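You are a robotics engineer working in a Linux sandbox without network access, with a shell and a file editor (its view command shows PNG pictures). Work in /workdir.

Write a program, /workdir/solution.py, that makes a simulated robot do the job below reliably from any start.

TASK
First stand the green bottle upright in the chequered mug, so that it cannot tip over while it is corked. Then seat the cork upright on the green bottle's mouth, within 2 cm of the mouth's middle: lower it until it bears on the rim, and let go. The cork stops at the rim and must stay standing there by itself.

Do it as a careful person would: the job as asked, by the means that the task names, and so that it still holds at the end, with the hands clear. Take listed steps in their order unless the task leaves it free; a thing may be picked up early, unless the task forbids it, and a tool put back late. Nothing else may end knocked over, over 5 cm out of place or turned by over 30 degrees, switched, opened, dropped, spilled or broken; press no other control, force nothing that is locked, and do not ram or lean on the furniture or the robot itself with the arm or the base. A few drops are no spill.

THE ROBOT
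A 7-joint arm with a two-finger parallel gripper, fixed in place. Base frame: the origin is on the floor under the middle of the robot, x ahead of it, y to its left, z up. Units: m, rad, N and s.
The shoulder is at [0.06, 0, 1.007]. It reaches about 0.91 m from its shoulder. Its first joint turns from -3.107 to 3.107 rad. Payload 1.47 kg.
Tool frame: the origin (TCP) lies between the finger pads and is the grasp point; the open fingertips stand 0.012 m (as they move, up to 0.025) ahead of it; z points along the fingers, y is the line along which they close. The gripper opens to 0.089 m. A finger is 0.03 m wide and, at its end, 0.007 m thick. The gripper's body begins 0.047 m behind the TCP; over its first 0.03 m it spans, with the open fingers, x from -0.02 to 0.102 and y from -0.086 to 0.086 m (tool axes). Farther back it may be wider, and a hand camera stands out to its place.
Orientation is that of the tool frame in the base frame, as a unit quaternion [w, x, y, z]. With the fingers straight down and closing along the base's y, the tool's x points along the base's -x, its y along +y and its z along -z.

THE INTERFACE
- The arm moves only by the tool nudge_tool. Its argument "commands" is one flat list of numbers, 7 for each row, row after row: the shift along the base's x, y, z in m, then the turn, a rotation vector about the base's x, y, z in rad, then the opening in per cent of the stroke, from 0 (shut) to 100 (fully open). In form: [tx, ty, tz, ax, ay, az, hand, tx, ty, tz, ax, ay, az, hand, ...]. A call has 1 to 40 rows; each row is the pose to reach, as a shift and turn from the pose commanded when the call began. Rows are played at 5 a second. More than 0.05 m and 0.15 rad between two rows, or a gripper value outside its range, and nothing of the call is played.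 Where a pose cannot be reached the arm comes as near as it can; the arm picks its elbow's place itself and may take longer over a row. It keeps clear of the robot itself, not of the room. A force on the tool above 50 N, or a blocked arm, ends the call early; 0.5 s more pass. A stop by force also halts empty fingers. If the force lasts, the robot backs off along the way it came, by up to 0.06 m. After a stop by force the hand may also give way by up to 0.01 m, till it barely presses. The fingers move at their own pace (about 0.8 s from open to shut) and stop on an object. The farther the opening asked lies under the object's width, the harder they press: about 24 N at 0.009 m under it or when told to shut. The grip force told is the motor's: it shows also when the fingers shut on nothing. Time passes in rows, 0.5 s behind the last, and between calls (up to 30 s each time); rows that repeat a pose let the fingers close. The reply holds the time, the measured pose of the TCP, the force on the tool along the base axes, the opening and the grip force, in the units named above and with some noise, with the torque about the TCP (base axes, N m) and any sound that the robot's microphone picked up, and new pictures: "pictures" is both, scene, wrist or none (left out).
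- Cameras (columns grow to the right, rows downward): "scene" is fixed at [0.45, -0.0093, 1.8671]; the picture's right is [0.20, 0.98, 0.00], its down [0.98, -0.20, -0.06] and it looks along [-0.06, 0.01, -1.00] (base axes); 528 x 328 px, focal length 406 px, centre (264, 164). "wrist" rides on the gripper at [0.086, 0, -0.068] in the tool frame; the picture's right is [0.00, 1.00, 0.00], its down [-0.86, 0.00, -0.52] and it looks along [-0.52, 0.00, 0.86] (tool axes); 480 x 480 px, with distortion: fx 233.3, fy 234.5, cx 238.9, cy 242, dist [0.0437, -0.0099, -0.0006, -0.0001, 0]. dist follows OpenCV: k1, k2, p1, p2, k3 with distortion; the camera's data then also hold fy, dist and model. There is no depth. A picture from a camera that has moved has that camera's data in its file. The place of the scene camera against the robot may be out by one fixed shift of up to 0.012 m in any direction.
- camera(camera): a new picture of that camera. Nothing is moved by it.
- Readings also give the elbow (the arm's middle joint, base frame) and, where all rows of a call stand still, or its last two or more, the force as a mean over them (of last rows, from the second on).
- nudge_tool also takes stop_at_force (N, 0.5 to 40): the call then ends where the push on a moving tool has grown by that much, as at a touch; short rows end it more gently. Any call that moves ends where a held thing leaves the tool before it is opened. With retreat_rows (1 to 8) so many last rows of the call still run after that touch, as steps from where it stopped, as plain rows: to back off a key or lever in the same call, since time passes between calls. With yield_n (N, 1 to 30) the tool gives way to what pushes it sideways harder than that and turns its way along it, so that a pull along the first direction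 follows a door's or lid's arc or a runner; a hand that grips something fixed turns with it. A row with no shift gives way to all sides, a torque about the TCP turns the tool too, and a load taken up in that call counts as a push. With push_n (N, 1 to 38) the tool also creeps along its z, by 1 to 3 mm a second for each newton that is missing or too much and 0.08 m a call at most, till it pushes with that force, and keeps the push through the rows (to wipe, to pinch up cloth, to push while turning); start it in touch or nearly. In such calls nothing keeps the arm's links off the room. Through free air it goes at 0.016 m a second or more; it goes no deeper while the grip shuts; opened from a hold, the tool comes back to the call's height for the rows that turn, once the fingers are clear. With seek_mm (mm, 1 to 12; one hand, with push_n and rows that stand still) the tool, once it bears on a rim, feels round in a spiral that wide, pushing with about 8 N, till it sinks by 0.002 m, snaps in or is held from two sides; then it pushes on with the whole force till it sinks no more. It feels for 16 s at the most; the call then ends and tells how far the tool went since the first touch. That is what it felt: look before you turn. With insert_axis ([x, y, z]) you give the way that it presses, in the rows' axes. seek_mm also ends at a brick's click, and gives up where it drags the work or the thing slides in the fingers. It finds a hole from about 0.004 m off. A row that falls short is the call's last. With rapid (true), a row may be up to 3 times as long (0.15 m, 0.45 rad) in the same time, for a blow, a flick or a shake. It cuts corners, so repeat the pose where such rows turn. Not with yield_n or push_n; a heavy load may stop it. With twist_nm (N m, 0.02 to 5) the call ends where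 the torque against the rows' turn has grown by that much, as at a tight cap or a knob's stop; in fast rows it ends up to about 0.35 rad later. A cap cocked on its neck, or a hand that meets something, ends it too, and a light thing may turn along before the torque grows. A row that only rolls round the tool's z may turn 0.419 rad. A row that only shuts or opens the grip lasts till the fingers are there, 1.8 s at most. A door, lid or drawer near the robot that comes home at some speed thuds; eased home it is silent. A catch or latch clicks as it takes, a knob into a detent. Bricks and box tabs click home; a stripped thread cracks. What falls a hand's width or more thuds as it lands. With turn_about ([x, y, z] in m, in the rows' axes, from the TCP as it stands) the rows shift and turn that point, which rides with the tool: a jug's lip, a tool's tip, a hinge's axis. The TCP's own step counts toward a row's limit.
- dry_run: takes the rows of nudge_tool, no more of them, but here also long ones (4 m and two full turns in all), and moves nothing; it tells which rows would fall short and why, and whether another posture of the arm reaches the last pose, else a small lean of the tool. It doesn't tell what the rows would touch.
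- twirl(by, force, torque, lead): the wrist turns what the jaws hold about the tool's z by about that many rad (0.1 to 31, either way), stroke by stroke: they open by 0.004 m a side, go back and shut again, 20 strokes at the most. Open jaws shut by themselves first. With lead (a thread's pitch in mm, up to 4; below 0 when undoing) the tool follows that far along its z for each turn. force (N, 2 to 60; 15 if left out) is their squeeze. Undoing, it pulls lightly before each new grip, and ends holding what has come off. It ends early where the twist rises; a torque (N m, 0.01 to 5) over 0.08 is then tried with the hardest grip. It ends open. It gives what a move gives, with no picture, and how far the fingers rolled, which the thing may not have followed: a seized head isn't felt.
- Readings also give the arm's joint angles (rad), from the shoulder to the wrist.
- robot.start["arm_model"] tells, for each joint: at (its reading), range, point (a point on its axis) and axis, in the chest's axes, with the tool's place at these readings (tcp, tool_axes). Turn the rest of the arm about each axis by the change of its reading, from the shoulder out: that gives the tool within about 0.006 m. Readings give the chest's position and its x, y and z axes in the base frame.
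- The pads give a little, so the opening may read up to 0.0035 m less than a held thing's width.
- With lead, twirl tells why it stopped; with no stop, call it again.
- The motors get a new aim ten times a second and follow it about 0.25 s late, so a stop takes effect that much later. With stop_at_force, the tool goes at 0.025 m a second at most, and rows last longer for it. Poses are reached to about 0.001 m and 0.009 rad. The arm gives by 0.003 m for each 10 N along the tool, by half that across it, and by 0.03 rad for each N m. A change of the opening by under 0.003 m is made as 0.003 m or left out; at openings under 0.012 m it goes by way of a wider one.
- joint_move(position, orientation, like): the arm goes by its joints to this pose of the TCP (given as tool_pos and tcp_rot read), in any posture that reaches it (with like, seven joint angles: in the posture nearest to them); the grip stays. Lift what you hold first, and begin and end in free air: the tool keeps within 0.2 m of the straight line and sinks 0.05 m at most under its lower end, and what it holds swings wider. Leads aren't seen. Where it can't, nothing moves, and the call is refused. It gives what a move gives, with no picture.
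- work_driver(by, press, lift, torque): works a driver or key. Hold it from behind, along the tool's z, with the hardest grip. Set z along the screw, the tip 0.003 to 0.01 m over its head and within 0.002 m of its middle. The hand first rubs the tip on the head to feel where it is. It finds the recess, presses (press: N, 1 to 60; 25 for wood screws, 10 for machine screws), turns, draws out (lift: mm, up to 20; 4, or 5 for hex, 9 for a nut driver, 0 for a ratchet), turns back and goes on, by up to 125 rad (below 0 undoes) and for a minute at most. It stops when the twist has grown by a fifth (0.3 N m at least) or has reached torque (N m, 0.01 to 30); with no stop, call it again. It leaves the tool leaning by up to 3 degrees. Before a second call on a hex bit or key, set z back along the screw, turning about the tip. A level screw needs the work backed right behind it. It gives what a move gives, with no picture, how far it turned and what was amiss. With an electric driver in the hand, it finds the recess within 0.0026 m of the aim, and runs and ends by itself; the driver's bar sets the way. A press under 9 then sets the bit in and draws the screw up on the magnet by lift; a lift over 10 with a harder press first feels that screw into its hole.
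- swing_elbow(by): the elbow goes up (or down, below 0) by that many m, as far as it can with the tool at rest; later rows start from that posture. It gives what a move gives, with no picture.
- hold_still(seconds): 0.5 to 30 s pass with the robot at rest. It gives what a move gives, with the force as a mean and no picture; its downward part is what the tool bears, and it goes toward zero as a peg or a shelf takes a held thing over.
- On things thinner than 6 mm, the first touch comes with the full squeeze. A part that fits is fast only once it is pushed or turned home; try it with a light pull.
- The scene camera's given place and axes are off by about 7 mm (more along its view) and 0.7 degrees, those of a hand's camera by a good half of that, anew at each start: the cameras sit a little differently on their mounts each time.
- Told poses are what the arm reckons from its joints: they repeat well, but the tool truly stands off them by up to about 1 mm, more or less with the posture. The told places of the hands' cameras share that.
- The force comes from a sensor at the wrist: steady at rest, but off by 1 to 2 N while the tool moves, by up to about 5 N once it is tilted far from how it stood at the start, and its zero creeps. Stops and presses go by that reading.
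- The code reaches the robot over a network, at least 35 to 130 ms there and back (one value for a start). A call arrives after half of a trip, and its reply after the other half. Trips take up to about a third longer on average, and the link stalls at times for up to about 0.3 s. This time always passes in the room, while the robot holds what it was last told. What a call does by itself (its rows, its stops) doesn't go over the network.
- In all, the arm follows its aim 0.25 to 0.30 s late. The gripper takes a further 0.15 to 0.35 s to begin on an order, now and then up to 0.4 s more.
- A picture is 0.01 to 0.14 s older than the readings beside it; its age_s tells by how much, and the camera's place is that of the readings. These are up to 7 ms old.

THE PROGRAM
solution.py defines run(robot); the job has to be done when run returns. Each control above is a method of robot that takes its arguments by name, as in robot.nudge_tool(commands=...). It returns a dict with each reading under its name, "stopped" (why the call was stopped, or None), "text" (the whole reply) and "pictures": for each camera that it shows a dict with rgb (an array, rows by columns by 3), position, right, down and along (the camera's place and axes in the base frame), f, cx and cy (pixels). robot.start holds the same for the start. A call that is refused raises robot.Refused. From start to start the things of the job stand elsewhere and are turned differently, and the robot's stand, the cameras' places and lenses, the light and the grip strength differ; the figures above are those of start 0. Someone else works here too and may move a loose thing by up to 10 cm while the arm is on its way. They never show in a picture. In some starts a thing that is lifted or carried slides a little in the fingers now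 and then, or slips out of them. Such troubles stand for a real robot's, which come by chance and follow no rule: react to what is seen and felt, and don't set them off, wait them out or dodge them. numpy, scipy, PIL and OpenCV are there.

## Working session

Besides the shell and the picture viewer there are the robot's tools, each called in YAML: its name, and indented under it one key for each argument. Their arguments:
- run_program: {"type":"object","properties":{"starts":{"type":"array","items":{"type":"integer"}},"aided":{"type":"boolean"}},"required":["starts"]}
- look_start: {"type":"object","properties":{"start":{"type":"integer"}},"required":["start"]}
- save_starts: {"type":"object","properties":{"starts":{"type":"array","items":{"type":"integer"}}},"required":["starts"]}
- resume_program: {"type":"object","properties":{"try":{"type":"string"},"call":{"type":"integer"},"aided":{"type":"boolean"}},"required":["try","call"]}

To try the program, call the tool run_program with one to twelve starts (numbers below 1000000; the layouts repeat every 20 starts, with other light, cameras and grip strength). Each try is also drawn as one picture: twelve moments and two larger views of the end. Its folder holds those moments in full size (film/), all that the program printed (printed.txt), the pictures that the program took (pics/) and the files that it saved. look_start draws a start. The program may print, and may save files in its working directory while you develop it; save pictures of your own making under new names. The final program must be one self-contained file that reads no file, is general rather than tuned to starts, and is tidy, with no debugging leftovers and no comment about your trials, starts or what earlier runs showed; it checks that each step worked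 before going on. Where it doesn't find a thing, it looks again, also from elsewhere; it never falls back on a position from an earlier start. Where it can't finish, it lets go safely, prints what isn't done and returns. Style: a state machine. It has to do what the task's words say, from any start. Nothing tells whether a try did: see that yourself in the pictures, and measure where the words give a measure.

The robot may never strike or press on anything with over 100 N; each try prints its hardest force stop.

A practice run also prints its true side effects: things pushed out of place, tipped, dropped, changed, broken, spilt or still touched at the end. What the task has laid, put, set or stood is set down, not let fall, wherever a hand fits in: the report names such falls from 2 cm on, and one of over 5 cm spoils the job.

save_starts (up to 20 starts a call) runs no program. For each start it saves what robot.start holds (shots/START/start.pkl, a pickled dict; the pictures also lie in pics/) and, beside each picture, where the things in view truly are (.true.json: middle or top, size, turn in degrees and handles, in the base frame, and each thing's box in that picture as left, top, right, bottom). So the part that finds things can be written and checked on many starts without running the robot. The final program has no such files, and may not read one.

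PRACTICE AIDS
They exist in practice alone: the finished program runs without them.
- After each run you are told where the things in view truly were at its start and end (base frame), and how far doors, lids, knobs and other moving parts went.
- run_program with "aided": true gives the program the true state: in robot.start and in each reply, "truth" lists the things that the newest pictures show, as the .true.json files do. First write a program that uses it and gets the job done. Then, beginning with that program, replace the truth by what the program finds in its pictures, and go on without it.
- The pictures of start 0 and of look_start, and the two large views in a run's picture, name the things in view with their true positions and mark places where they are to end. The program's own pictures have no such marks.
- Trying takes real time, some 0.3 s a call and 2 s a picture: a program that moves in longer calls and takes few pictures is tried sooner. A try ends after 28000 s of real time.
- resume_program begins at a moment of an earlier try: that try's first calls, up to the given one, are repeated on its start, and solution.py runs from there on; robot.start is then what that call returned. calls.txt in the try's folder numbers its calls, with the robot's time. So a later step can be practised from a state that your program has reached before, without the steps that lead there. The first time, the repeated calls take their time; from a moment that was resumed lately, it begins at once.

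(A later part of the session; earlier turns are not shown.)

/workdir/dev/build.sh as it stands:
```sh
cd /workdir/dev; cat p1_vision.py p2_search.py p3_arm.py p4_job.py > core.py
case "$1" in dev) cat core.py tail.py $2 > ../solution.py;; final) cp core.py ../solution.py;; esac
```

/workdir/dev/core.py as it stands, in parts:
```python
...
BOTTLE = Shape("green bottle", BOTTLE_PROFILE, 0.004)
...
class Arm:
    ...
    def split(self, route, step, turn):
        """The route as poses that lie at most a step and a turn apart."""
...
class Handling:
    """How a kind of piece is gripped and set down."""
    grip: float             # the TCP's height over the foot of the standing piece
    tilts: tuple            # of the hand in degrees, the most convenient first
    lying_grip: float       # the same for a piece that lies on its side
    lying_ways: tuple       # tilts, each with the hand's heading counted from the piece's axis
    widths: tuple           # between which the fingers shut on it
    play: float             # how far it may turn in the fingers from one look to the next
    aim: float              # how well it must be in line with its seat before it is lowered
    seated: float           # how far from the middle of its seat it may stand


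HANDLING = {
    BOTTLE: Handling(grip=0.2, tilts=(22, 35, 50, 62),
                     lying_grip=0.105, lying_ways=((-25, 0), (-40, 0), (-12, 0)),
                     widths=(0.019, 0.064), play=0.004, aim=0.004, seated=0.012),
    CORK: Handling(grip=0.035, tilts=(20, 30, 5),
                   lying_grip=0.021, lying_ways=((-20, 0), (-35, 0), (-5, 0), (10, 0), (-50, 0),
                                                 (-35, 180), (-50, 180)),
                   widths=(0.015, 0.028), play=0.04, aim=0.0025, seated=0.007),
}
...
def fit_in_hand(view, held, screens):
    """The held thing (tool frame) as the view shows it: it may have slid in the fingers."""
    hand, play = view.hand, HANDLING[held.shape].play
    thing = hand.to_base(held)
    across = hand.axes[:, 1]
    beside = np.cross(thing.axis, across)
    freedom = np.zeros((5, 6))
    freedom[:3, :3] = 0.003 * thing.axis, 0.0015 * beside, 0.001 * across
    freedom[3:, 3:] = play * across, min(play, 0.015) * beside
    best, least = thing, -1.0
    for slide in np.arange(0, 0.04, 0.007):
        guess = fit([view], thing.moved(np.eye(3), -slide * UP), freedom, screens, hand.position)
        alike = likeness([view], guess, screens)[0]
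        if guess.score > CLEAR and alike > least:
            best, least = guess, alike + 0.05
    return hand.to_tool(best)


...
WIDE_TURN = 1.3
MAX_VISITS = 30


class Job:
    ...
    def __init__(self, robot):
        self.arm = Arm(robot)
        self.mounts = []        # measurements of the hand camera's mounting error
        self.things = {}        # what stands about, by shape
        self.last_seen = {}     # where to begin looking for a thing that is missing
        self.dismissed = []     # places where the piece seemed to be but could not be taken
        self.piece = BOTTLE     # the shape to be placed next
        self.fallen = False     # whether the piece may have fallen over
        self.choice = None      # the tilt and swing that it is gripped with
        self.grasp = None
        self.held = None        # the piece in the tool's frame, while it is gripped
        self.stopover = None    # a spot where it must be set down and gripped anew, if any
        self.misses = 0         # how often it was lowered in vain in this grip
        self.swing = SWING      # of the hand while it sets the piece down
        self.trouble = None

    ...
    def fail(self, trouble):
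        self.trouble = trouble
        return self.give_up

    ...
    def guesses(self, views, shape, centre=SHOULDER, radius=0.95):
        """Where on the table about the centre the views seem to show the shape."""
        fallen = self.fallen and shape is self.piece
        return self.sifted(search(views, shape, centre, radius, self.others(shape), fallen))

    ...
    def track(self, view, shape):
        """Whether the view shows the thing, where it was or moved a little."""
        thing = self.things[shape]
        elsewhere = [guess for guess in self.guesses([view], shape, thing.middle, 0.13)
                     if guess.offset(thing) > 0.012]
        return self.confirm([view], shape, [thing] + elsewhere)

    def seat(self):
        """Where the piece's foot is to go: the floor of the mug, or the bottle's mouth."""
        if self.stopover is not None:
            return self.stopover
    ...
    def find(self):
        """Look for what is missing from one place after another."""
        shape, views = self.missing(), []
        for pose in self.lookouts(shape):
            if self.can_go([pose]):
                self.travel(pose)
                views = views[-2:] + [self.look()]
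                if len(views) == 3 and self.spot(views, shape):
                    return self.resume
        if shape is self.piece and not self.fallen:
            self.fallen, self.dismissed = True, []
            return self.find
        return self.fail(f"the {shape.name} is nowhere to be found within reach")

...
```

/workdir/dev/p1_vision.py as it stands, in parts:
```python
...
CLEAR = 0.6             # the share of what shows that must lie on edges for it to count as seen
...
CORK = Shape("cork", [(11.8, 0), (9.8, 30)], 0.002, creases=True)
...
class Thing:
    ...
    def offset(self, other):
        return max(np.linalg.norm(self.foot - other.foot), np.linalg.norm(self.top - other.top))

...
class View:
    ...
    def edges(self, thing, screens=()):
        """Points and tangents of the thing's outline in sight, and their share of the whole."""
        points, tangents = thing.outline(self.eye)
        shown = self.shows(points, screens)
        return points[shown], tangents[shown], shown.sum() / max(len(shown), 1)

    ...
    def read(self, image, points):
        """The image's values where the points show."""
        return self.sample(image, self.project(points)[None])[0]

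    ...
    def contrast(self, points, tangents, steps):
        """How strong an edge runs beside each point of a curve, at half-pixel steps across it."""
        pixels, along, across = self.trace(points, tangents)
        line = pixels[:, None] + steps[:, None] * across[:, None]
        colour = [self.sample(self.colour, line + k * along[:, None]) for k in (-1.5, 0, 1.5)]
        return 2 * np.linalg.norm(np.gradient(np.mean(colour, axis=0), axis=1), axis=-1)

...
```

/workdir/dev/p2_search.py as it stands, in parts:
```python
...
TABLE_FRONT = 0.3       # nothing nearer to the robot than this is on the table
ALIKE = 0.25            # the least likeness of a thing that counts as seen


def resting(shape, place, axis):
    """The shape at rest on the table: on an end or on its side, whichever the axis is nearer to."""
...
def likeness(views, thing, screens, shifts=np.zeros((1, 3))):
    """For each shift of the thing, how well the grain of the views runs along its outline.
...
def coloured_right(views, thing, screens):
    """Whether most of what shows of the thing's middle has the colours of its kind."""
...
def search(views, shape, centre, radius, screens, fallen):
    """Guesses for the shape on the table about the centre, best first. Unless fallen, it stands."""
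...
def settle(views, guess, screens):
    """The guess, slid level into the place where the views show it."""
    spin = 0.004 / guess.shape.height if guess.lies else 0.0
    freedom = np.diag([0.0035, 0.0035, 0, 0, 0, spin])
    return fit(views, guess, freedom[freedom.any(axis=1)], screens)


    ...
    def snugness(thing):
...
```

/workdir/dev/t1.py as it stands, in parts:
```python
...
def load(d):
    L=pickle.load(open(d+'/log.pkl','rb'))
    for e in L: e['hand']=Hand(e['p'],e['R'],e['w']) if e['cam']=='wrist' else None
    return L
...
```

```bash
cd /workdir/dev; cat t24.py; echo ------; cat t25.py; echo ------; cat t26.py; echo -----; cat tail.py; echo -----; cat setup_cork.py; echo ----; cat summ.py; ls ../runs | tail -30
```

```text
# candidates (true and false) for the cork in 3-view and 1-view searches
from t5 import *
import multiprocessing as mp
cv2.setNumThreads(1)
def sets():
    out=[]
    for r in sorted(glob.glob('../runs/00[5-9]_*')+glob.glob('../runs/01[2-5]_*')):
        try: L=pickle.load(open(r+'/log.pkl','rb'))
        except Exception: continue
        seen=set();n1=0
        for i,e in enumerate(L):
            c=e['truth'].get('c')
            if not c or c['centre'][2]>.769 or e['w']<.08: continue
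            key=tuple(np.round(c['centre'],2))
            if e['tag']=='find' and i>=2 and L[i-1]['tag']==L[i-2]['tag']=='find' and L[i-2]['truth'].get('c',{}).get('centre')==c['centre'] and 'green bottle' in e['things']:
                if key not in seen: seen.add(key);out.append((r,[i-2,i-1,i]))
            if e['tag'] in('approach','close_in') and 'cork' in e['things'] and 'green bottle' in e['things'] and e['things']['green bottle'][0][2]>.755:
                f,a=e['things']['cork'];k=(e['tag'],tuple(np.round(f,2)))
                if k not in seen and (c['tilt']>5 or r[8:11] in('012',)): seen.add(k);out.append((r,[i]))
    return out
def work(a):
    r,idx=a;L=load(r);m=mnt(r);V=[View(L[i]['pic'],L[i]['hand'],m) for i in idx];e=L[idx[-1]]
    S={s.name:s for s in (MUG,BOTTLE,OTHER_BOTTLE)};sc=[Thing(S[k],*v) for k,v in e['things'].items() if k in S]
    c=np.array(e['truth']['c']['centre'])
    centre,rad=(c+[-.03,0,0],.25) if len(idx)==3 else (e['things']['cork'][0],.13)
    G=list(scan(V,CORK,[UP],centre,rad))+list(scan(V,CORK,level(np.linspace(0,2*np.pi,13,endpoint=False)),centre,rad))
    G=sorted(G,key=lambda g:-g.score);rank=[k for k,g in enumerate(G) if apart(g.middle,c)<.012][:1]
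    T=[g for g in G if apart(g.middle,c)<.012][:4];F=[]
    for g in G:
        if apart(g.middle,c)>.04 and len(F)<10 and coloured_right(V,g,sc) and all(g.offset(f)>.01 for f in F): F.append(g)
    C=[(g,settle(V,g,sc)) for g in T+F]
    return dict(r=r,idx=idx,c=c,tilt=e['truth']['c']['tilt'],rank=rank,shots=[(L[i]['pic'],L[i]['hand']) for i in idx],m=m,sc=sc,C=C)
if __name__=='__main__':
    A=sets();print(len(A),sum(len(a[1])==3 for a in A),flush=True)
    with mp.Pool(2) as p: R=p.map(work,A,1)
    pickle.dump(R,open('cands.pkl','wb'))
------
from t5 import *
R=pickle.load(open('cands.pkl','rb'))
SH={s.name:s for s in (MUG,BOTTLE,OTHER_BOTTLE,CORK)}
def ring(rad): return rad*level(np.linspace(0,2*np.pi,36,endpoint=False))
def feats(V,t,sc):
    f={};f['like']=likeness(V,t,sc)[0];f['score']=t.score;f['col']=float(coloured_right(V,t,sc))
    busy=[];inner=[];dc=[];sat=[];rg=[];st=[]
    for v in V:
        if v.edges(t,sc)[2]<.3: continue
        mag=np.linalg.norm(v.grain,axis=-1)
        P=t.middle+np.vstack([ring(r) for r in (.026,.032,.038)]);P=P[v.shows(P,list(sc)+[t])&~t.covers(v.eye,P,.003,True)]
        if len(P)<5: continue
        busy.append(v.read(mag,P).mean())
        Q=t.at(np.linspace(.009,.021,5)[:,None]);Q=np.vstack([Q+d for d in np.vstack([np.eye(3),-np.eye(3)])*.003])
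        inner.append(v.read(mag,Q).mean());ci=v.read(v.colour,Q).mean(0);co=np.median(v.read(v.colour,P),axis=0)
        dc.append(np.linalg.norm(ci-co));sat.append(ci[0]-ci[2]);rg.append(ci[0]-ci[1])
        p,tg,_=v.edges(t,sc);s=v.contrast(p,tg,np.linspace(-3,3,13));st.append((s[:,6]/(s.max(1)+.02)).mean())
    if not busy: return None
    f.update(busy=np.mean(busy),bmax=np.max(busy),inner=np.mean(inner),dc=np.mean(dc),sat=np.mean(sat),rg=np.mean(rg),snug=np.mean(st),nv=len(busy))
    return f
rows=[]
for k,r in enumerate(R):
    V=[View(p,h,r['m']) for p,h in r['shots']]
    for t in r['sc']: t.shape=SH[t.shape.name]
    for g,t in r['C']:
        t.shape=CORK;f=feats(V,t,r['sc'])
        if f: rows.append(dict(f,k=k,true=apart(t.middle,r['c'])<.012,n=len(V),scan=g.score,x=t.middle[0]))
pickle.dump(rows,open('rows.pkl','wb'))
------
import pickle,numpy as np
np.set_printoptions(precision=2,suppress=True,linewidth=200)
rows=pickle.load(open('rows.pkl','rb'))
for n in (3,1):
    best={}
    for r in rows:
        if r['n']==n and r['true'] and (r['k'] not in best or r['like']>best[r['k']]['like']): best[r['k']]=r
    T=list(best.values());F=[r for r in rows if r['n']==n and not r['true'] and r['score']>.6 and r['like']>.15 and r['col']]
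    print('views',n,len(T),len(F))
    for key in 'scan like score col busy bmax inner dc sat rg snug x'.split():
        print(f'{key:6}',np.percentile([r[key] for r in T],[0,5,25,50,75,95,100]),np.percentile([r[key] for r in F],[0,5,25,50,75,95,100]))
-----


# ================================================================ development recorder
import pickle, time
np.set_printoptions(precision=4, suppress=True, linewidth=200)
_LOG = open('log.txt', 'w'); _SHOTS = []; _J = []
def _say(*a):
    print(*a, file=_LOG, flush=True)
def _fmt(t):
    return 'None' if t is None else f"{t.shape.name[-6:]} {t.foot} ax{np.round(t.axis, 3)} s{t.score:.2f}"
def _truth(r):
    out = {}
    for t in r.get('truth', []) or []:
        n = {'deposit bottle': 'b', 'table mug': 'm', 'bottle cork': 'c'}.get(t['name'])
        if n == 'b' and t['centre'][1] > .26: n = 'brown'
        if n: out[n] = t
    return out
class _Robot:
    def __init__(s, robot):
        s._r = robot; s.start = robot.start; s.Refused = robot.Refused; s.n = 0; s.state = ''
    def __getattr__(s, name):
        def call(**kw):
            s.n += 1
            try: r = getattr(s._r, name)(**kw)
            except s.Refused as e:
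                _say(f'  #{s.n} {name} REFUSED {e}'); raise
            if name == 'camera':
                h = _J[0].arm.hand; T = _truth(r)
                _SHOTS.append(dict(tag=s.state, cam='wrist', pic=r['pictures']['wrist'], p=h.position, R=h.axes, w=h.width, truth=T,
                                   things={k.name: (t.foot, t.axis) for k, t in _J[0].things.items()}))
                _say(f'  #{s.n} shot {len(_SHOTS)-1}', ' '.join(f"{k}{v.get('centre', v.get('top'))}{v.get('tilt', '')}" for k, v in T.items() if k != 'brown'))
            elif name == 'dry_run':
                _say(f'  #{s.n} dry', r['text'][:150])
            else:
                _say(f"  #{s.n} {name} t{r['time_s']} {r['tool_pos']} w{r['gripper_width']} F{r['ft_force']} q{np.round(r['joint angles'], 1)} {(r['stopped'] or '')[:70]}",
                     r['text'][r['text'].find('sound'):][:80].replace('\n', ' ') if 'sound' in r['text'] else '')
            return r
        return call
def _wrap_state(name):
    f = getattr(Job, name)
    def g(self):
        self.arm.robot.state = name; _say(f'== {name} {self.piece.name}'); return f(self)
    g.__name__ = name
    setattr(Job, name, g)
for _n in 'unfold survey resume find approach close_in grip carry aim lower release check after_slip after_block give_up put_down'.split():
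    if hasattr(Job, _n): _wrap_state(_n)
_fit, _search, _depth = fit, search, [0]
def fit(views, thing, *a, **k):
    t = _fit(views, thing, *a, **k)
    if not _depth[0]: _say('     fit', _fmt(t), 'd', np.round((t.foot - thing.foot) * 1000, 1))
    return t
def search(views, shape, *a, **k):
    t0 = time.process_time(); G = _search(views, shape, *a, **k)
    if a[1] > .2: _say('     search', shape.name, a[1], a[-1], len(views), len(G), f'{time.process_time() - t0:.1f}s')
    return G
_best_of = best_of
def best_of(views, guesses, screens):
    _depth[0] = 1; t = _best_of(views, guesses, screens); _depth[0] = 0
    _say('     fit', _fmt(t), *((f'l{likeness(views, t, screens)[0]:.2f}', 'd', np.round((t.foot - guesses[0].foot) * 1000, 1)) if t else (guesses[0].shape.name if guesses else '',)))
    return t
_fih = fit_in_hand
def fit_in_hand(view, held, screens):
    _depth[0] = 1; t = _fih(view, held, screens); _depth[0] = 0
    _say('     fit', _fmt(t), 'inhand d', np.round((t.foot - held.foot) * 1000, 1))
    return t
def run(robot):
    job = Job(_Robot(robot)); _J.append(job)
    try:
        if '_setup' in globals(): _setup(job)
        job.run()
    finally:
        pickle.dump(_SHOTS, open('log.pkl', 'wb')); pickle.dump(job.mounts, open('mounts.pkl', 'wb'))
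-----


def _setup(job):
    """Practice only: after the bottle is placed, lay the cork down or drop it, then let the job go on."""
    import random
    rng = random.Random(int(sum(job.arm.hand.position) * 1e5) + int(job.arm.robot.start['pictures']['wrist']['rgb'].sum()))
    carry, done = Job.carry, []
    def wrapped(self):
        if self.piece is CORK and len(done) < 2 and self.stopover is None:
            done.append(1); _say('== DROP cork')
            p = self.arm.pose; m = self.things[MUG].foot
            at = np.array([m[0] + rng.uniform(-.08, .0), m[1] + rng.uniform(.16, .27), rng.uniform(.83, .9)])
            goal = Pose.swung(at, np.radians(rng.uniform(35, 55) if p.tilt < 0 else rng.uniform(-25, -5)), np.radians(rng.uniform(20, 90) if p.swing < 3.1 else rng.uniform(270, 340)))
            if len(done) == 1: goal = Pose.swung(at, np.radians(rng.choice([-45, -55, -60])), np.radians(rng.uniform(130, 170)))
            self.arm.move(*self.route(goal))
            self.arm.set_fingers(.06); self.arm.robot.hold_still(seconds=2)
            raise Slipped
        return carry(self)
    wrapped.__name__ = 'carry'; Job.carry = wrapped
----
import sys,glob,re
ab=dict(unfold='',survey='S',resume='',find='FIND',approach='a',close_in='c',grip='g',carry='y',aim='m',lower='l',release='r',check='k|',after_slip='SLIP',after_block='BLOCK',give_up='GIVEUP',put_down='PUT')
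for d in sorted(glob.glob(f'/workdir/runs/{sys.argv[1]}_*'),key=lambda s:int(s.split('start')[-1].split('_')[0])):
    try: L=open(d+'/log.txt').read().split('\n')
    except FileNotFoundError: continue
    seq=' '.join(x for x in (ab.get(l.split()[1],l.split()[1]) for l in L if l.startswith('==')) if x)
    F=[l for l in L if l.startswith('     fit') and 'None' not in l]
    g=lambda k,l:float((re.search(' '+k+r'(\d\.\d\d)',l) or [0,1])[1])
    low=[f"{l.split()[1][:3]}{g('s',l)}/{g('l',l)}" for l in F if g('s',l)<.75 or g('l',l)<.33]
    none=sum('fit None' in l for l in L);short=sum('fall short' in l for l in L)
    print(d.split('/')[-1],seq,low,f'none:{none}' if none else '',f'short:{short}' if short else '')
012_start126
012_start129
012_start130
012_start135
012_start137
012_start142
013_start123
013_start130
013_start137
013_start142
013_start62
013_start64
014_start141
014_start143
014_start148
014_start153
014_start156
014_start45
014_start47
014_start52
015_start141
015_start148
015_start153
015_start156
015_start160
015_start164
015_start169
015_start171
015_start179
015_start52
```

```bash
cd /workdir/dev; cat > t27.py <<'E'
import pickle,numpy as np
np.set_printoptions(precision=2,suppress=True,linewidth=200)
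rows=pickle.load(open('rows.pkl','rb'))
R=pickle.load(open('cands.pkl','rb'))
for name,f in dict(like=lambda r:r['like'],snug=lambda r:r['snug'],ls=lambda r:r['like']+r['snug'],l2s=lambda r:r['like']+2*r['snug'],lss=lambda r:r['like']+r['snug']+r['score'],l2ss=lambda r:r['like']+2*r['snug']+r['score'],prod=lambda r:r['like']*r['snug']*r['score']).items():
  for n in (3,1):
    T={};F={}
    for r in rows:
        if r['n']!=n or r['score']<=.6 or not r['col']: continue
        D=T if r['true'] else F
        D[r['k']]=max(D.get(r['k'],-9),f(r))
    ks=[k for k,r in enumerate(R) if len(r['idx'])==n]
    lost=[k for k in ks if T.get(k,-9)<=F.get(k,-9)]
    print(f'{name:5}',n,len(ks),'true',len(T),np.sort(list(T.values()))[:8],'ghost',np.sort(list(F.values()))[-8:],'lost',[(R[k]['r'][8:],R[k]['idx'][-1]) for k in lost if k in T])
print([(R[k]['r'][8:],R[k]['idx'],R[k]['rank'],R[k]['tilt']) for k in range(len(R)) if not any(r['k']==k and r['true'] and r['score']>.6 and r['col'] for r in rows)])
E
python3 t27.py
```

```text
like  3 49 true 49 [0.14 0.26 0.29 0.29 0.3  0.32 0.33 0.34] ghost [0.26 0.26 0.28 0.28 0.29 0.3  0.32 0.33] lost [('015_start148', 22), ('015_start153', 22)]
like  1 154 true 93 [0.09 0.27 0.27 0.31 0.31 0.32 0.32 0.34] ghost [0.44 0.45 0.45 0.45 0.45 0.5  0.5  0.53] lost [('007_start52', 24)]
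snug  3 49 true 49 [0.54 0.57 0.58 0.59 0.61 0.62 0.62 0.68] ghost [0.56 0.57 0.59 0.59 0.6  0.6  0.61 0.66] lost []
snug  1 154 true 93 [0.4  0.44 0.48 0.48 0.48 0.51 0.51 0.52] ghost [0.69 0.69 0.7  0.71 0.72 0.73 0.74 0.74] lost [('007_start52', 24), ('007_start55', 19), ('014_start143', 17), ('014_start143', 18)]
ls    3 49 true 49 [0.77 0.89 0.92 0.94 0.96 0.96 0.97 0.99] ghost [0.79 0.8  0.8  0.82 0.84 0.88 0.88 0.93] lost [('015_start153', 22)]
ls    1 154 true 93 [0.57 0.71 0.73 0.75 0.78 0.78 0.8  0.84] ghost [1.05 1.09 1.09 1.11 1.15 1.16 1.19 1.22] lost [('007_start52', 24), ('014_start143', 18)]
l2s   3 49 true 49 [1.39 1.43 1.52 1.54 1.54 1.55 1.67 1.67] ghost [1.34 1.36 1.37 1.39 1.44 1.47 1.49 1.53] lost []
l2s   1 154 true 93 [1.05 1.11 1.23 1.23 1.23 1.26 1.28 1.36] ghost [1.72 1.75 1.82 1.85 1.85 1.87 1.88 1.92] lost [('007_start52', 24), ('007_start55', 19), ('014_start143', 18)]
lss   3 49 true 49 [1.54 1.66 1.71 1.79 1.79 1.79 1.84 1.88] ghost [1.56 1.57 1.58 1.63 1.66 1.68 1.71 1.75] lost []
lss   1 154 true 93 [1.19 1.43 1.46 1.48 1.5  1.53 1.6  1.61] ghost [1.92 1.95 1.99 2.02 2.03 2.04 2.08 2.09] lost []
l2ss  3 49 true 49 [2.17 2.29 2.33 2.38 2.47 2.47 2.47 2.49] ghost [2.13 2.13 2.16 2.18 2.22 2.3  2.34 2.35] lost []
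l2ss  1 154 true 93 [1.67 1.83 1.93 1.95 1.96 1.98 2.08 2.13] ghost [2.59 2.65 2.68 2.75 2.76 2.76 2.78 2.8 ] lost [('007_start52', 24), ('007_start58', 24), ('014_start143', 18)]
prod  3 49 true 49 [0.07 0.14 0.15 0.16 0.17 0.17 0.18 0.2 ] ghost [0.1  0.11 0.11 0.11 0.12 0.14 0.14 0.16] lost [('015_start153', 22)]
prod  1 154 true 93 [0.03 0.09 0.09 0.09 0.1  0.11 0.12 0.13] ghost [0.23 0.23 0.25 0.26 0.26 0.27 0.29 0.32] lost [('007_start52', 24)]
[('007_start45', [23], [], 94), ('014_start153', [23], [], 94), ('014_start153', [24], [], 94), ('014_start153', [25], [], 94), ('014_start153', [26], [], 94), ('014_start153', [27], [], 94), ('014_start153', [28], [], 94), ('014_start153', [29], [], 94), ('014_start153', [30], [], 94), ('014_start153', [31], [], 94), ('014_start153', [32], [], 94), ('014_start153', [33], [], 94), ('014_start153', [34], [], 94), ('014_start153', [35], [], 94), ('014_start153', [42], [], 94), ('014_start153', [43], [], 94), ('014_start153', [44], [], 94), ('014_start153', [45], [], 94), ('014_start153', [46], [], 94), ('014_start153', [47], [], 94), ('014_start153', [48], [], 94), ('014_start153', [49], [], 94), ('014_start153', [50], [], 94), ('014_start153', [52], [], 94), ('014_start153', [53], [], 94), ('014_start153', [54], [], 94), ('014_start153', [55], [], 94), ('014_start153', [56], [], 94), ('014_start153', [57], [], 94), ('015_start148', [23], [], 94), ('015_start148', [24], [], 94), ('015_start148', [25], [], 94), ('015_start148', [26], [], 94), ('015_start148', [27], [], 94), ('015_start148', [28], [], 94), ('015_start148', [29], [], 94), ('015_start148', [30], [], 94), ('015_start148', [31], [], 94), ('015_start153', [26], [], 94), ('015_start153', [27], [], 94), ('015_start153', [28], [], 94), ('015_start153', [29], [], 94), ('015_start153',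 [30], [], 94), ('015_start153', [31], [], 94), ('015_start153', [38], [], 94), ('015_start153', [39], [], 94), ('015_start153', [40], [], 94), ('015_start153', [41], [], 94), ('015_start153', [42], [], 94), ('015_start153', [43], [], 94), ('015_start153', [44], [], 94), ('015_start153', [45], [], 94), ('015_start153', [46], [], 94), ('015_start153', [47], [], 94), ('015_start153', [55], [], 94), ('015_start153', [59], [], 94), ('015_start153', [60], [], 94), ('015_start153', [61], [], 94), ('015_start153', [63], [], 94), ('015_start153', [64], [], 94), ('015_start153', [65], [], 94)]
```

```bash
cd /workdir/dev; python3 t26.py; grep -n "inhand" ../runs/0{08,09,10,11}_*/log.txt | grep cork | awk '{print}' | python3 -c "
import sys,re,numpy as np
D=[]
for l in sys.stdin:
    m=re.search(r'inhand d \[(.*)\]',l)
    D.append((np.linalg.norm([float(x) for x in m[1].split()]),l.strip()))
D.sort(reverse=True)
print(len(D))
for d in D[:14]: print(round(d[0],1),d[1][8:150])
"; cat t5.py
```

```text
views 3 49 105
scan   [0.14 0.24 0.35 0.38 0.47 0.53 0.55] [0.15 0.16 0.18 0.2  0.22 0.25 0.26]
like   [0.14 0.29 0.37 0.43 0.48 0.54 0.57] [0.15 0.16 0.17 0.2  0.23 0.28 0.33]
score  [0.71 0.78 0.89 0.92 0.95 0.98 0.99] [0.6  0.62 0.66 0.7  0.74 0.82 0.85]
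col    [1. 1. 1. 1. 1. 1. 1.] [1. 1. 1. 1. 1. 1. 1.]
busy   [0.43 0.53 0.57 0.6  0.63 0.66 0.68] [0.48 0.51 0.63 0.66 0.68 0.7  0.75]
bmax   [0.48 0.58 0.63 0.65 0.68 0.71 0.75] [0.49 0.53 0.66 0.69 0.71 0.75 0.79]
inner  [0.54 0.56 0.67 0.75 0.82 0.86 0.9 ] [0.4  0.47 0.54 0.6  0.67 0.74 0.84]
dc     [0.15 0.17 0.29 0.44 0.54 0.75 0.91] [0.06 0.1  0.24 0.32 0.38 0.52 0.59]
sat    [0.46 0.48 0.56 0.61 0.69 0.86 1.03] [0.36 0.46 0.56 0.65 0.76 0.86 1.01]
rg     [0.19 0.21 0.26 0.31 0.33 0.38 0.42] [0.23 0.24 0.3  0.32 0.35 0.39 0.45]
snug   [0.54 0.58 0.7  0.76 0.78 0.85 0.89] [0.41 0.43 0.46 0.49 0.51 0.56 0.66]
x      [0.38 0.45 0.53 0.55 0.61 0.68 0.73] [0.32 0.35 0.36 0.36 0.36 0.82 0.91]
views 1 93 466
scan   [0.18 0.23 0.35 0.46 0.59 0.69 0.72] [0.15 0.22 0.26 0.29 0.32 0.39 0.48]
like   [0.21 0.32 0.55 0.62 0.68 0.72 0.76] [0.15 0.17 0.23 0.28 0.33 0.41 0.53]
score  [0.44 0.75 0.91 0.98 1.   1.   1.  ] [0.6  0.63 0.69 0.75 0.81 0.89 0.95]
col    [1. 1. 1. 1. 1. 1. 1.] [1. 1. 1. 1. 1. 1. 1.]
busy   [0.29 0.35 0.4  0.43 0.46 0.52 0.6 ] [0.22 0.44 0.55 0.61 0.65 0.71 0.79]
bmax   [0.29 0.35 0.4  0.43 0.46 0.52 0.6 ] [0.22 0.44 0.55 0.61 0.65 0.71 0.79]
inner  [0.15 0.27 0.39 0.5  0.61 0.79 0.84] [0.19 0.39 0.55 0.64 0.71 0.81 0.93]
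dc     [0.05 0.14 0.33 0.5  0.8  1.19 1.31] [0.01 0.05 0.15 0.3  0.62 0.91 1.51]
sat    [0.37 0.46 0.6  0.69 0.77 0.99 1.11] [0.24 0.35 0.5  0.65 0.91 1.06 1.24]
rg     [0.12 0.19 0.26 0.3  0.35 0.4  0.44] [0.11 0.2  0.27 0.34 0.41 0.45 0.49]
snug   [0.4  0.47 0.65 0.8  0.85 0.88 0.9 ] [0.39 0.45 0.5  0.54 0.57 0.65 0.74]
x      [0.38 0.5  0.53 0.55 0.59 0.64 0.7 ] [0.28 0.32 0.35 0.37 0.4  0.41 0.62]
93
3.4 011_start65/log.txt:78:     fit cork [0.0136 0.0001 0.0359] ax[-0.363 -0.002 -0.932] s0.98 inhand d [ 1.1 -0.4  3.2]
3.3 011_start70/log.txt:78:     fit cork [0.0126 0.0002 0.037 ] ax[-0.353 -0.001 -0.936] s0.98 inhand d [1.3 0.2 3. ]
3.2 011_start69/log.txt:112:     fit cork [ 0.0135 -0.      0.0349] ax[-0.349  0.005 -0.937] s0.95 inhand d [ 1.6 -0.1  2.8]
2.7 010_start76/log.txt:77:     fit cork [0.0124 0.     0.0352] ax[-0.352  0.    -0.936] s0.98 inhand d [ 0.3 -0.3  2.7]
2.7 010_start72/log.txt:88:     fit cork [ 0.0103 -0.0019  0.0338] ax[-0.303  0.021 -0.953] s0.79 inhand d [-2.2 -1.2  0.9]
2.6 010_start78/log.txt:77:     fit cork [ 0.0139 -0.0005  0.0316] ax[-0.357 -0.005 -0.934] s1.00 inhand d [ 1.7 -0.5 -1.9]
2.5 010_start79/log.txt:73:     fit cork [ 0.0111 -0.0001  0.0349] ax[-0.371  0.003 -0.929] s1.00 inhand d [-1.5 -0.1  2. ]
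2.1 011_start66/log.txt:71:     fit cork [ 0.0111 -0.0003  0.0346] ax[-0.358  0.01  -0.933] s1.00 inhand d [-1.6 -0.3  1.4]
1.9 010_start63/log.txt:84:     fit cork [ 0.0128 -0.0001  0.0319] ax[-0.319  0.005 -0.948] s0.93 inhand d [ 0.6  0.  -1.8]
1.7 010_start79/log.txt:78:     fit cork [0.012  0.0003 0.0363] ax[-0.363 -0.007 -0.932] s0.97 inhand d [0.9 0.4 1.4]
1.6 010_start60/log.txt:78:     fit cork [ 0.0118 -0.0003  0.0344] ax[-0.368  0.002 -0.93 ] s0.95 inhand d [-0.6 -0.3  1.5]
1.6 010_start75/log.txt:90:     fit cork [ 0.0114 -0.0003  0.0336] ax[-0.312  0.    -0.95 ] s0.90 inhand d [-1.5 -0.4 -0.5]
1.6 010_start73/log.txt:78:     fit cork [0.0127 0.     0.0354] ax[-0.351 -0.004 -0.936] s0.97 inhand d [0.7 0.4 1.4]
1.5 011_start66/log.txt:88:     fit cork [ 0.0104 -0.0004  0.0339] ax[-0.307  0.004 -0.952] s0.93 inhand d [-1.5 -0.3 -0.2]
from t1 import *
import core
np.set_printoptions(precision=2)
def mnt(d): return np.median(pickle.load(open(d+'/mounts.pkl','rb')),axis=0)
if __name__=='__main__':
  for r in sorted(glob.glob('../runs/00[45]_*')):
    L=load(r);m=mnt(r);V=[View(e['pic'],e['hand'],m) for e in L[:3]];out=[]
    for k in 'mbc':
        t=truth(L[2],k)
        if k=='m': t.foot[2]=.75
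        f=fit(V,t,freedom_of(.003));out.append(f"{k} s{f.score:.2f} l{likeness(V,f,np.zeros((1,3)),())[0]:.2f} {np.array([v.edges(f)[2] for v in V])} e{apart(f.foot,t.foot)*1000:.0f} {coloured_right(V,f,())}")
    moved={k:len({tuple(np.round(e['truth'][k].get('centre',e['truth'][k].get('top'))[:2],2)) for e in L if e['tag'] in('survey','approach','close_in') and k in e['truth']}) for k in 'mbc'}
    print(r[-7:],' | '.join(out),moved)
```

```bash
cd /workdir/dev; cp rows.pkl rows_whole.pkl; sed -e 's/p,tg,_=v.edges(t,sc);s=v.contrast/p,tg,_=v.edges(t,sc);sd=np.abs(tg@t.axis)>.9\n        if sd.any(): p,tg=p[sd],tg[sd]\n        s=v.contrast/' t25.py > t25b.py; python3 t25b.py && python3 t27.py | head -14
```

```text
like  3 49 true 49 [0.14 0.26 0.29 0.29 0.3  0.32 0.33 0.34] ghost [0.26 0.26 0.28 0.28 0.29 0.3  0.32 0.33] lost [('015_start148', 22), ('015_start153', 22)]
like  1 154 true 93 [0.09 0.27 0.27 0.31 0.31 0.32 0.32 0.34] ghost [0.44 0.45 0.45 0.45 0.45 0.5  0.5  0.53] lost [('007_start52', 24)]
snug  3 49 true 49 [0.62 0.64 0.66 0.68 0.68 0.69 0.69 0.69] ghost [0.66 0.67 0.68 0.68 0.72 0.81 0.83 0.87] lost [('014_start143', 16)]
snug  1 154 true 93 [0.39 0.41 0.46 0.49 0.56 0.6  0.62 0.63] ghost [0.9  0.9  0.9  0.9  0.92 0.92 0.93 0.95] lost [('007_start52', 31), ('007_start55', 19), ('007_start58', 24), ('012_start121', 24), ('012_start122', 25), ('012_start123', 22), ('012_start130', 24), ('015_start179', 30)]
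ls    3 49 true 49 [0.84 0.91 1.   1.01 1.03 1.04 1.05 1.07] ghost [0.86 0.86 0.89 0.89 0.9  0.95 0.98 1.  ] lost []
ls    1 154 true 93 [0.58 0.68 0.73 0.76 0.77 0.88 0.93 0.96] ghost [1.15 1.16 1.16 1.17 1.19 1.23 1.31 1.36] lost [('007_start55', 19)]
l2s   3 49 true 49 [1.46 1.64 1.67 1.68 1.69 1.72 1.78 1.78] ghost [1.53 1.53 1.54 1.58 1.61 1.68 1.69 1.79] lost []
l2s   1 154 true 93 [1.07 1.09 1.12 1.23 1.36 1.49 1.56 1.6 ] ghost [2.01 2.02 2.05 2.06 2.07 2.07 2.23 2.25] lost [('007_start55', 19), ('012_start123', 22)]
lss   3 49 true 49 [1.65 1.68 1.76 1.79 1.89 1.9  1.95 1.96] ghost [1.58 1.58 1.67 1.68 1.71 1.77 1.83 1.83] lost []
lss   1 154 true 93 [1.21 1.39 1.43 1.43 1.49 1.58 1.72 1.74] ghost [2.04 2.05 2.06 2.08 2.1  2.12 2.16 2.26] lost [('007_start55', 19)]
l2ss  3 49 true 49 [2.27 2.44 2.46 2.49 2.54 2.64 2.64 2.71] ghost [2.26 2.27 2.31 2.32 2.35 2.43 2.5  2.64] lost []
l2ss  1 154 true 93 [1.7  1.8  1.82 1.95 2.02 2.2  2.28 2.37] ghost [2.84 2.9  2.9  2.9  2.91 2.94 3.08 3.16] lost [('007_start55', 19), ('012_start123', 22)]
prod  3 49 true 49 [0.09 0.12 0.17 0.17 0.18 0.19 0.2  0.21] ghost [0.11 0.11 0.12 0.12 0.14 0.14 0.16 0.18] lost []
prod  1 154 true 93 [0.03 0.08 0.08 0.09 0.1  0.12 0.16 0.16] ghost [0.26 0.26 0.27 0.27 0.27 0.31 0.31 0.37] lost [('007_start55', 19)]
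```

```bash
cd /workdir/dev; mkdir -p bak2; cp p1_vision.py p2_search.py p3_arm.py p4_job.py bak2/; python3 - <<'E'
import re
s=open('p2_search.py').read()
a=s.index('def best_of(')
s=s[:a]+'''def snugness(views, thing, screens, sides_only=False):
    """How closely the thing's outline keeps to the crests of the edges beside it, from 0 to 1."""
    shares = [0.0]
    for view in views:
        points, tangents, _ = view.edges(thing, screens)
        used = np.abs(tangents @ thing.axis) >= (0.9 if sides_only else 0.0)
        if used.any():
            strength = view.contrast(points[used], tangents[used], np.linspace(-3, 3, 13))
            shares.extend(strength[:, 6] / (strength.max(axis=1) + 0.02))
    return np.mean(shares)


def best_of(views, guesses, screens):
    """The guess that suits the views best once it is settled, or None if none does."""
    best, least = None, 0.0
    for guess in guesses:
        thing = settle(views, guess, screens)
        alike = likeness(views, thing, screens)[0]
        merit = thing.score + alike + snugness(views, thing, screens)
        if thing.score > CLEAR and alike > ALIKE and merit > least:
            if thing.shape is not CORK or coloured_right(views, thing, screens):
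                best, least = thing, merit
    return best


def right_way_round(views, thing, screens):
    """The thing on the table or its reverse: the one whose tapered sides lie better on edges."""
    reverse = settle(views, resting(thing.shape, thing.middle, -thing.axis), screens)
    both = [thing, reverse] if reverse.score > CLEAR else [thing]
    return max(both, key=lambda one: snugness(views, one, screens, sides_only=True))
'''
s=s.replace('''ALIKE = 0.25            # the least likeness of a thing that counts as seen
''','''ALIKE = 0.25            # the least likeness of a thing that counts as seen
STRIKING = 0.45         # a likeness that the grain of floor or table hardly ever has
''')
open('p2_search.py','w').write(s)

s=open('p4_job.py').read()
s=s.replace('''    play: float             # how far it may turn in the fingers from one look to the next
''','''    slide: float            # how far it may slide in the fingers from one look to the next
    play: float             # and how far it may turn there
''')
s=s.replace("widths=(0.019, 0.064), play=0.004,","widths=(0.019, 0.064), slide=0.04, play=0.004,")
s=s.replace("widths=(0.015, 0.028), play=0.04,","widths=(0.015, 0.028), slide=0.012, play=0.04,")
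s=s.replace("for slide in np.arange(0, 0.04, 0.007):","for slide in np.arange(0, HANDLING[held.shape].slide, 0.007):")
s=s.replace('''        """Whether the view shows the thing, where it was or moved a little."""
        thing = self.things[shape]
        elsewhere = [guess for guess in self.guesses([view], shape, thing.middle, 0.13)
                     if guess.offset(thing) > 0.012]
''','''        """Whether the view shows the thing, where it was or moved a little.

        A fallen piece may lie any way round, so that a new place for it needs a better likeness.
        """
        thing = self.things[shape]
        least = STRIKING if self.fallen and shape is self.piece else 0.0
        elsewhere = [guess for guess in self.guesses([view], shape, thing.middle, 0.13)
                     if guess.offset(thing) > 0.012 and guess.score > least]
''')
s=s.replace('''        if shape is self.piece and not self.fallen:
            self.fallen, self.dismissed = True, []
''','''        if shape is self.piece and not self.fallen:
            self.fallen, self.dismissed = True, []
''')
open('p4_job.py','w').write(s)
E
diff bak2/p4_job.py p4_job.py; sh build.sh; awk 'length>100' core.py
```

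```text
13c13,14
<     play: float             # how far it may turn in the fingers from one look to the next
---
>     slide: float            # how far it may slide in the fingers from one look to the next
>     play: float             # and how far it may turn there
21c22
<                      widths=(0.019, 0.064), play=0.004, aim=0.004, seated=0.012),
---
>                      widths=(0.019, 0.064), slide=0.04, play=0.004, aim=0.004, seated=0.012),
25c26
<                    widths=(0.015, 0.028), play=0.04, aim=0.0025, seated=0.007),
---
>                    widths=(0.015, 0.028), slide=0.012, play=0.04, aim=0.0025, seated=0.007),
73c74
<     for slide in np.arange(0, 0.04, 0.007):
---
>     for slide in np.arange(0, HANDLING[held.shape].slide, 0.007):
187c188,191
<         """Whether the view shows the thing, where it was or moved a little."""
---
>         """Whether the view shows the thing, where it was or moved a little.
> 
>         A fallen piece may lie any way round, so that a new place for it needs a better likeness.
>         """
188a193
>         least = STRIKING if self.fallen and shape is self.piece else 0.0
190c195
<                      if guess.offset(thing) > 0.012]
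---
>                      if guess.offset(thing) > 0.012 and guess.score > least]
```

```bash
cd /workdir/dev; python3 - <<'E'
s=open('p4_job.py').read()
s=s.replace('''        if shape is self.piece and not self.fallen:
            self.fallen, self.dismissed = True, []
            return self.find
        return self.fail(f"the {shape.name} is nowhere to be found within reach")
''','''        self.sweeps += 1
        if self.sweeps >= MAX_SWEEPS:
            return self.fail(f"the {shape.name} is nowhere to be found within reach")
        self.fallen, self.dismissed = self.fallen or shape is self.piece, []
        return self.find
''')
s=s.replace('''        """Look for what is missing from one place after another."""
''','''        """Look for what is missing from one place after another, then anew and more widely."""
''')
s=s.replace('''MAX_VISITS = 30
''','''MAX_VISITS = 30
MAX_SWEEPS = 3
''')
s=s.replace('''        self.piece = BOTTLE     # the shape''','''        self.sweeps = 0         # how often the whole table was searched in vain
        self.piece = BOTTLE     # the shape''')
open('p4_job.py','w').write(s)
E
sh build.sh dev setup_cork.py; awk 'length>100' core.py; python3 -c "import core"
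```

```text
(no output)
```

run_program:
  starts: [148,153,156,181,184,186,187,190]
  aided: true

```text
start 148: the program ran to its end; ended at 219 s after 124 calls; force stops 0; side effects: none; picture: runs/016_start148/film.png
truly, at the start (base frame, m): deposit bottle middle [0.462, -0.331, 0.862], turned -137.0 degrees; table mug top [0.58, 0.06, 0.758], turned -75.0 degrees; bottle cork middle [0.5, 0.35, 0.765], turned -90.0 degrees
truly, at the end (base frame, m): deposit bottle middle [0.579, 0.058, 0.87], turned -91.0 degrees; bottle cork middle [0.576, 0.059, 0.998], turned 8.0 degrees; chequered mug middle [0.585, 0.042, 0.802], turned -75.0 degrees; place mat middle [0.546, 0.073, 0.751], turned -90.0 degrees
The cork has slipped out of the fingers.
The cork has slipped out of the fingers.
The green bottle stands in the mug and the cork stands on its mouth.

start 153: the program ran to its end; ended at 185 s after 105 calls; force stops 0; side effects: none; picture: runs/016_start153/film.png
truly, at the start (base frame, m): deposit bottle middle [0.543, -0.352, 0.862], turned 62.0 degrees; table mug top [0.63, 0.06, 0.758], turned -75.0 degrees; bottle cork middle [0.55, 0.35, 0.765], turned -90.0 degrees
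truly, at the end (base frame, m): deposit bottle middle [0.63, 0.059, 0.87], turned 104.0 degrees; bottle cork middle [0.627, 0.06, 0.998], turned 38.0 degrees; chequered mug middle [0.635, 0.042, 0.802], turned -75.0 degrees; place mat middle [0.596, 0.073, 0.751], turned -90.0 degrees
The cork has slipped out of the fingers.
The cork has slipped out of the fingers.
The green bottle stands in the mug and the cork stands on its mouth.

start 156: the program ran to its end; ended at 306 s after 206 calls; force stops 0; side effects: none; picture: runs/016_start156/film.png
truly, at the start (base frame, m): deposit bottle middle [0.726, -0.268, 0.862], turned -129.0 degrees; table mug top [0.58, 0.01, 0.758], turned -75.0 degrees; bottle cork middle [0.5, 0.3, 0.765], turned -90.0 degrees
truly, at the end (base frame, m): deposit bottle middle [0.579, -0.005, 0.87], turned -106.0 degrees; bottle cork middle [0.581, -0.005, 0.998], turned 1.0 degrees; chequered mug middle [0.587, -0.019, 0.802], turned -75.0 degrees; place mat middle [0.546, 0.023, 0.751], turned -90.0 degrees
The cork has slipped out of the fingers.
The cork has slipped out of the fingers.
The cork has slipped out of the fingers.
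The green bottle stands in the mug and the cork stands on its mouth.

start 181: the program ran to its end; ended at 205 s after 105 calls; force stops 0; side effects: none; picture: runs/016_start181/film.png
truly, at the start (base frame, m): deposit bottle middle [0.802, -0.232, 0.862], turned -111.0 degrees; table mug top [0.58, 0.01, 0.758], turned -75.0 degrees; bottle cork middle [0.5, 0.3, 0.765], turned -90.0 degrees; chequered mug middle [0.585, -0.008, 0.802], turned -75.0 degrees; place mat middle [0.546, 0.023, 0.751], turned -90.0 degrees
truly, at the end (base frame, m): deposit bottle middle [0.582, 0.01, 0.87], turned -93.0 degrees; bottle cork middle [0.581, 0.01, 0.998], turned -171.0 degrees; chequered mug middle [0.585, -0.008, 0.802], turned -75.0 degrees; place mat middle [0.546, 0.023, 0.751], turned -90.0 degrees
The cork has slipped out of the fingers.
The cork has slipped out of the fingers.
The green bottle stands in the mug and the cork stands on its mouth.

start 184: the program ran to its end; ended at 186 s after 104 calls; force stops 0; side effects: none; picture: runs/016_start184/film.png
truly, at the start (base frame, m): deposit bottle middle [0.749, -0.338, 0.862], turned -69.0 degrees; table mug top [0.58, 0.06, 0.758], turned -75.0 degrees; bottle cork middle [0.5, 0.35, 0.765], turned -90.0 degrees; chequered mug middle [0.585, 0.042, 0.802], turned -75.0 degrees; deposit bottle middle [0.75, 0.35, 0.862], turned -90.0 degrees; place mat middle [0.546, 0.073, 0.751], turned -90.0 degrees
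truly, at the end (base frame, m): deposit bottle middle [0.58, 0.062, 0.87], turned -36.0 degrees; bottle cork middle [0.577, 0.062, 0.998], turned -176.0 degrees; chequered mug middle [0.585, 0.042, 0.802], turned -75.0 degrees; place mat middle [0.546, 0.073, 0.751], turned -90.0 degrees
The cork has slipped out of the fingers.
The cork has slipped out of the fingers.
The green bottle stands in the mug and the cork stands on its mouth.

start 186: the program ran to its end; ended at 172 s after 104 calls; force stops 0; side effects: none; picture: runs/016_start186/film.png
truly, at the start (base frame, m): deposit bottle middle [0.816, -0.1, 0.862], turned 131.0 degrees; table mug top [0.63, 0.06, 0.758], turned -75.0 degrees; bottle cork middle [0.55, 0.35, 0.765], turned -90.0 degrees; chequered mug middle [0.635, 0.042, 0.802], turned -75.0 degrees; place mat middle [0.596, 0.073, 0.751], turned -90.0 degrees
truly, at the end (base frame, m): deposit bottle middle [0.634, 0.06, 0.87], turned 145.0 degrees; bottle cork middle [0.634, 0.06, 0.998], turned 114.0 degrees; chequered mug middle [0.635, 0.042, 0.802], turned -75.0 degrees; place mat middle [0.596, 0.073, 0.751], turned -90.0 degrees
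The cork has slipped out of the fingers.
The cork has slipped out of the fingers.
The green bottle stands in the mug and the cork stands on its mouth.

start 187: the program ran to its end; ended at 295 s after 163 calls; force stops 0; side effects: none; picture: runs/016_start187/film.png
truly, at the start (base frame, m): deposit bottle middle [0.538, -0.259, 0.862], turned 40.0 degrees; table mug top [0.58, 0.01, 0.758], turned -75.0 degrees; bottle cork middle [0.5, 0.3, 0.765], turned -90.0 degrees
truly, at the end (base frame, m): deposit bottle middle [0.58, 0.008, 0.87], turned 70.0 degrees; bottle cork middle [0.576, 0.009, 0.998], turned -32.0 degrees; chequered mug middle [0.585, -0.008, 0.802], turned -75.0 degrees; place mat middle [0.546, 0.023, 0.751], turned -90.0 degrees
The cork has slipped out of the fingers.
The cork has slipped out of the fingers.
The green bottle stands in the mug and the cork stands on its mouth.

start 190: the program ran to its end; ended at 144 s after 92 calls; force stops 0; side effects: none; picture: runs/016_start190/film.png
truly, at the start (base frame, m): deposit bottle middle [0.662, -0.219, 0.862], turned 8.0 degrees; table mug top [0.58, 0.06, 0.758], turned -75.0 degrees; bottle cork middle [0.5, 0.35, 0.765], turned -90.0 degrees
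truly, at the end (base frame, m): deposit bottle middle [0.581, 0.058, 0.87], turned 32.0 degrees; bottle cork middle [0.581, 0.059, 0.998], turned -97.0 degrees; chequered mug middle [0.585, 0.042, 0.802], turned -75.0 degrees; place mat middle [0.546, 0.073, 0.751], turned -90.0 degrees
The cork has slipped out of the fingers.
The cork has slipped out of the fingers.
The green bottle stands in the mug and the cork stands on its mouth.
```

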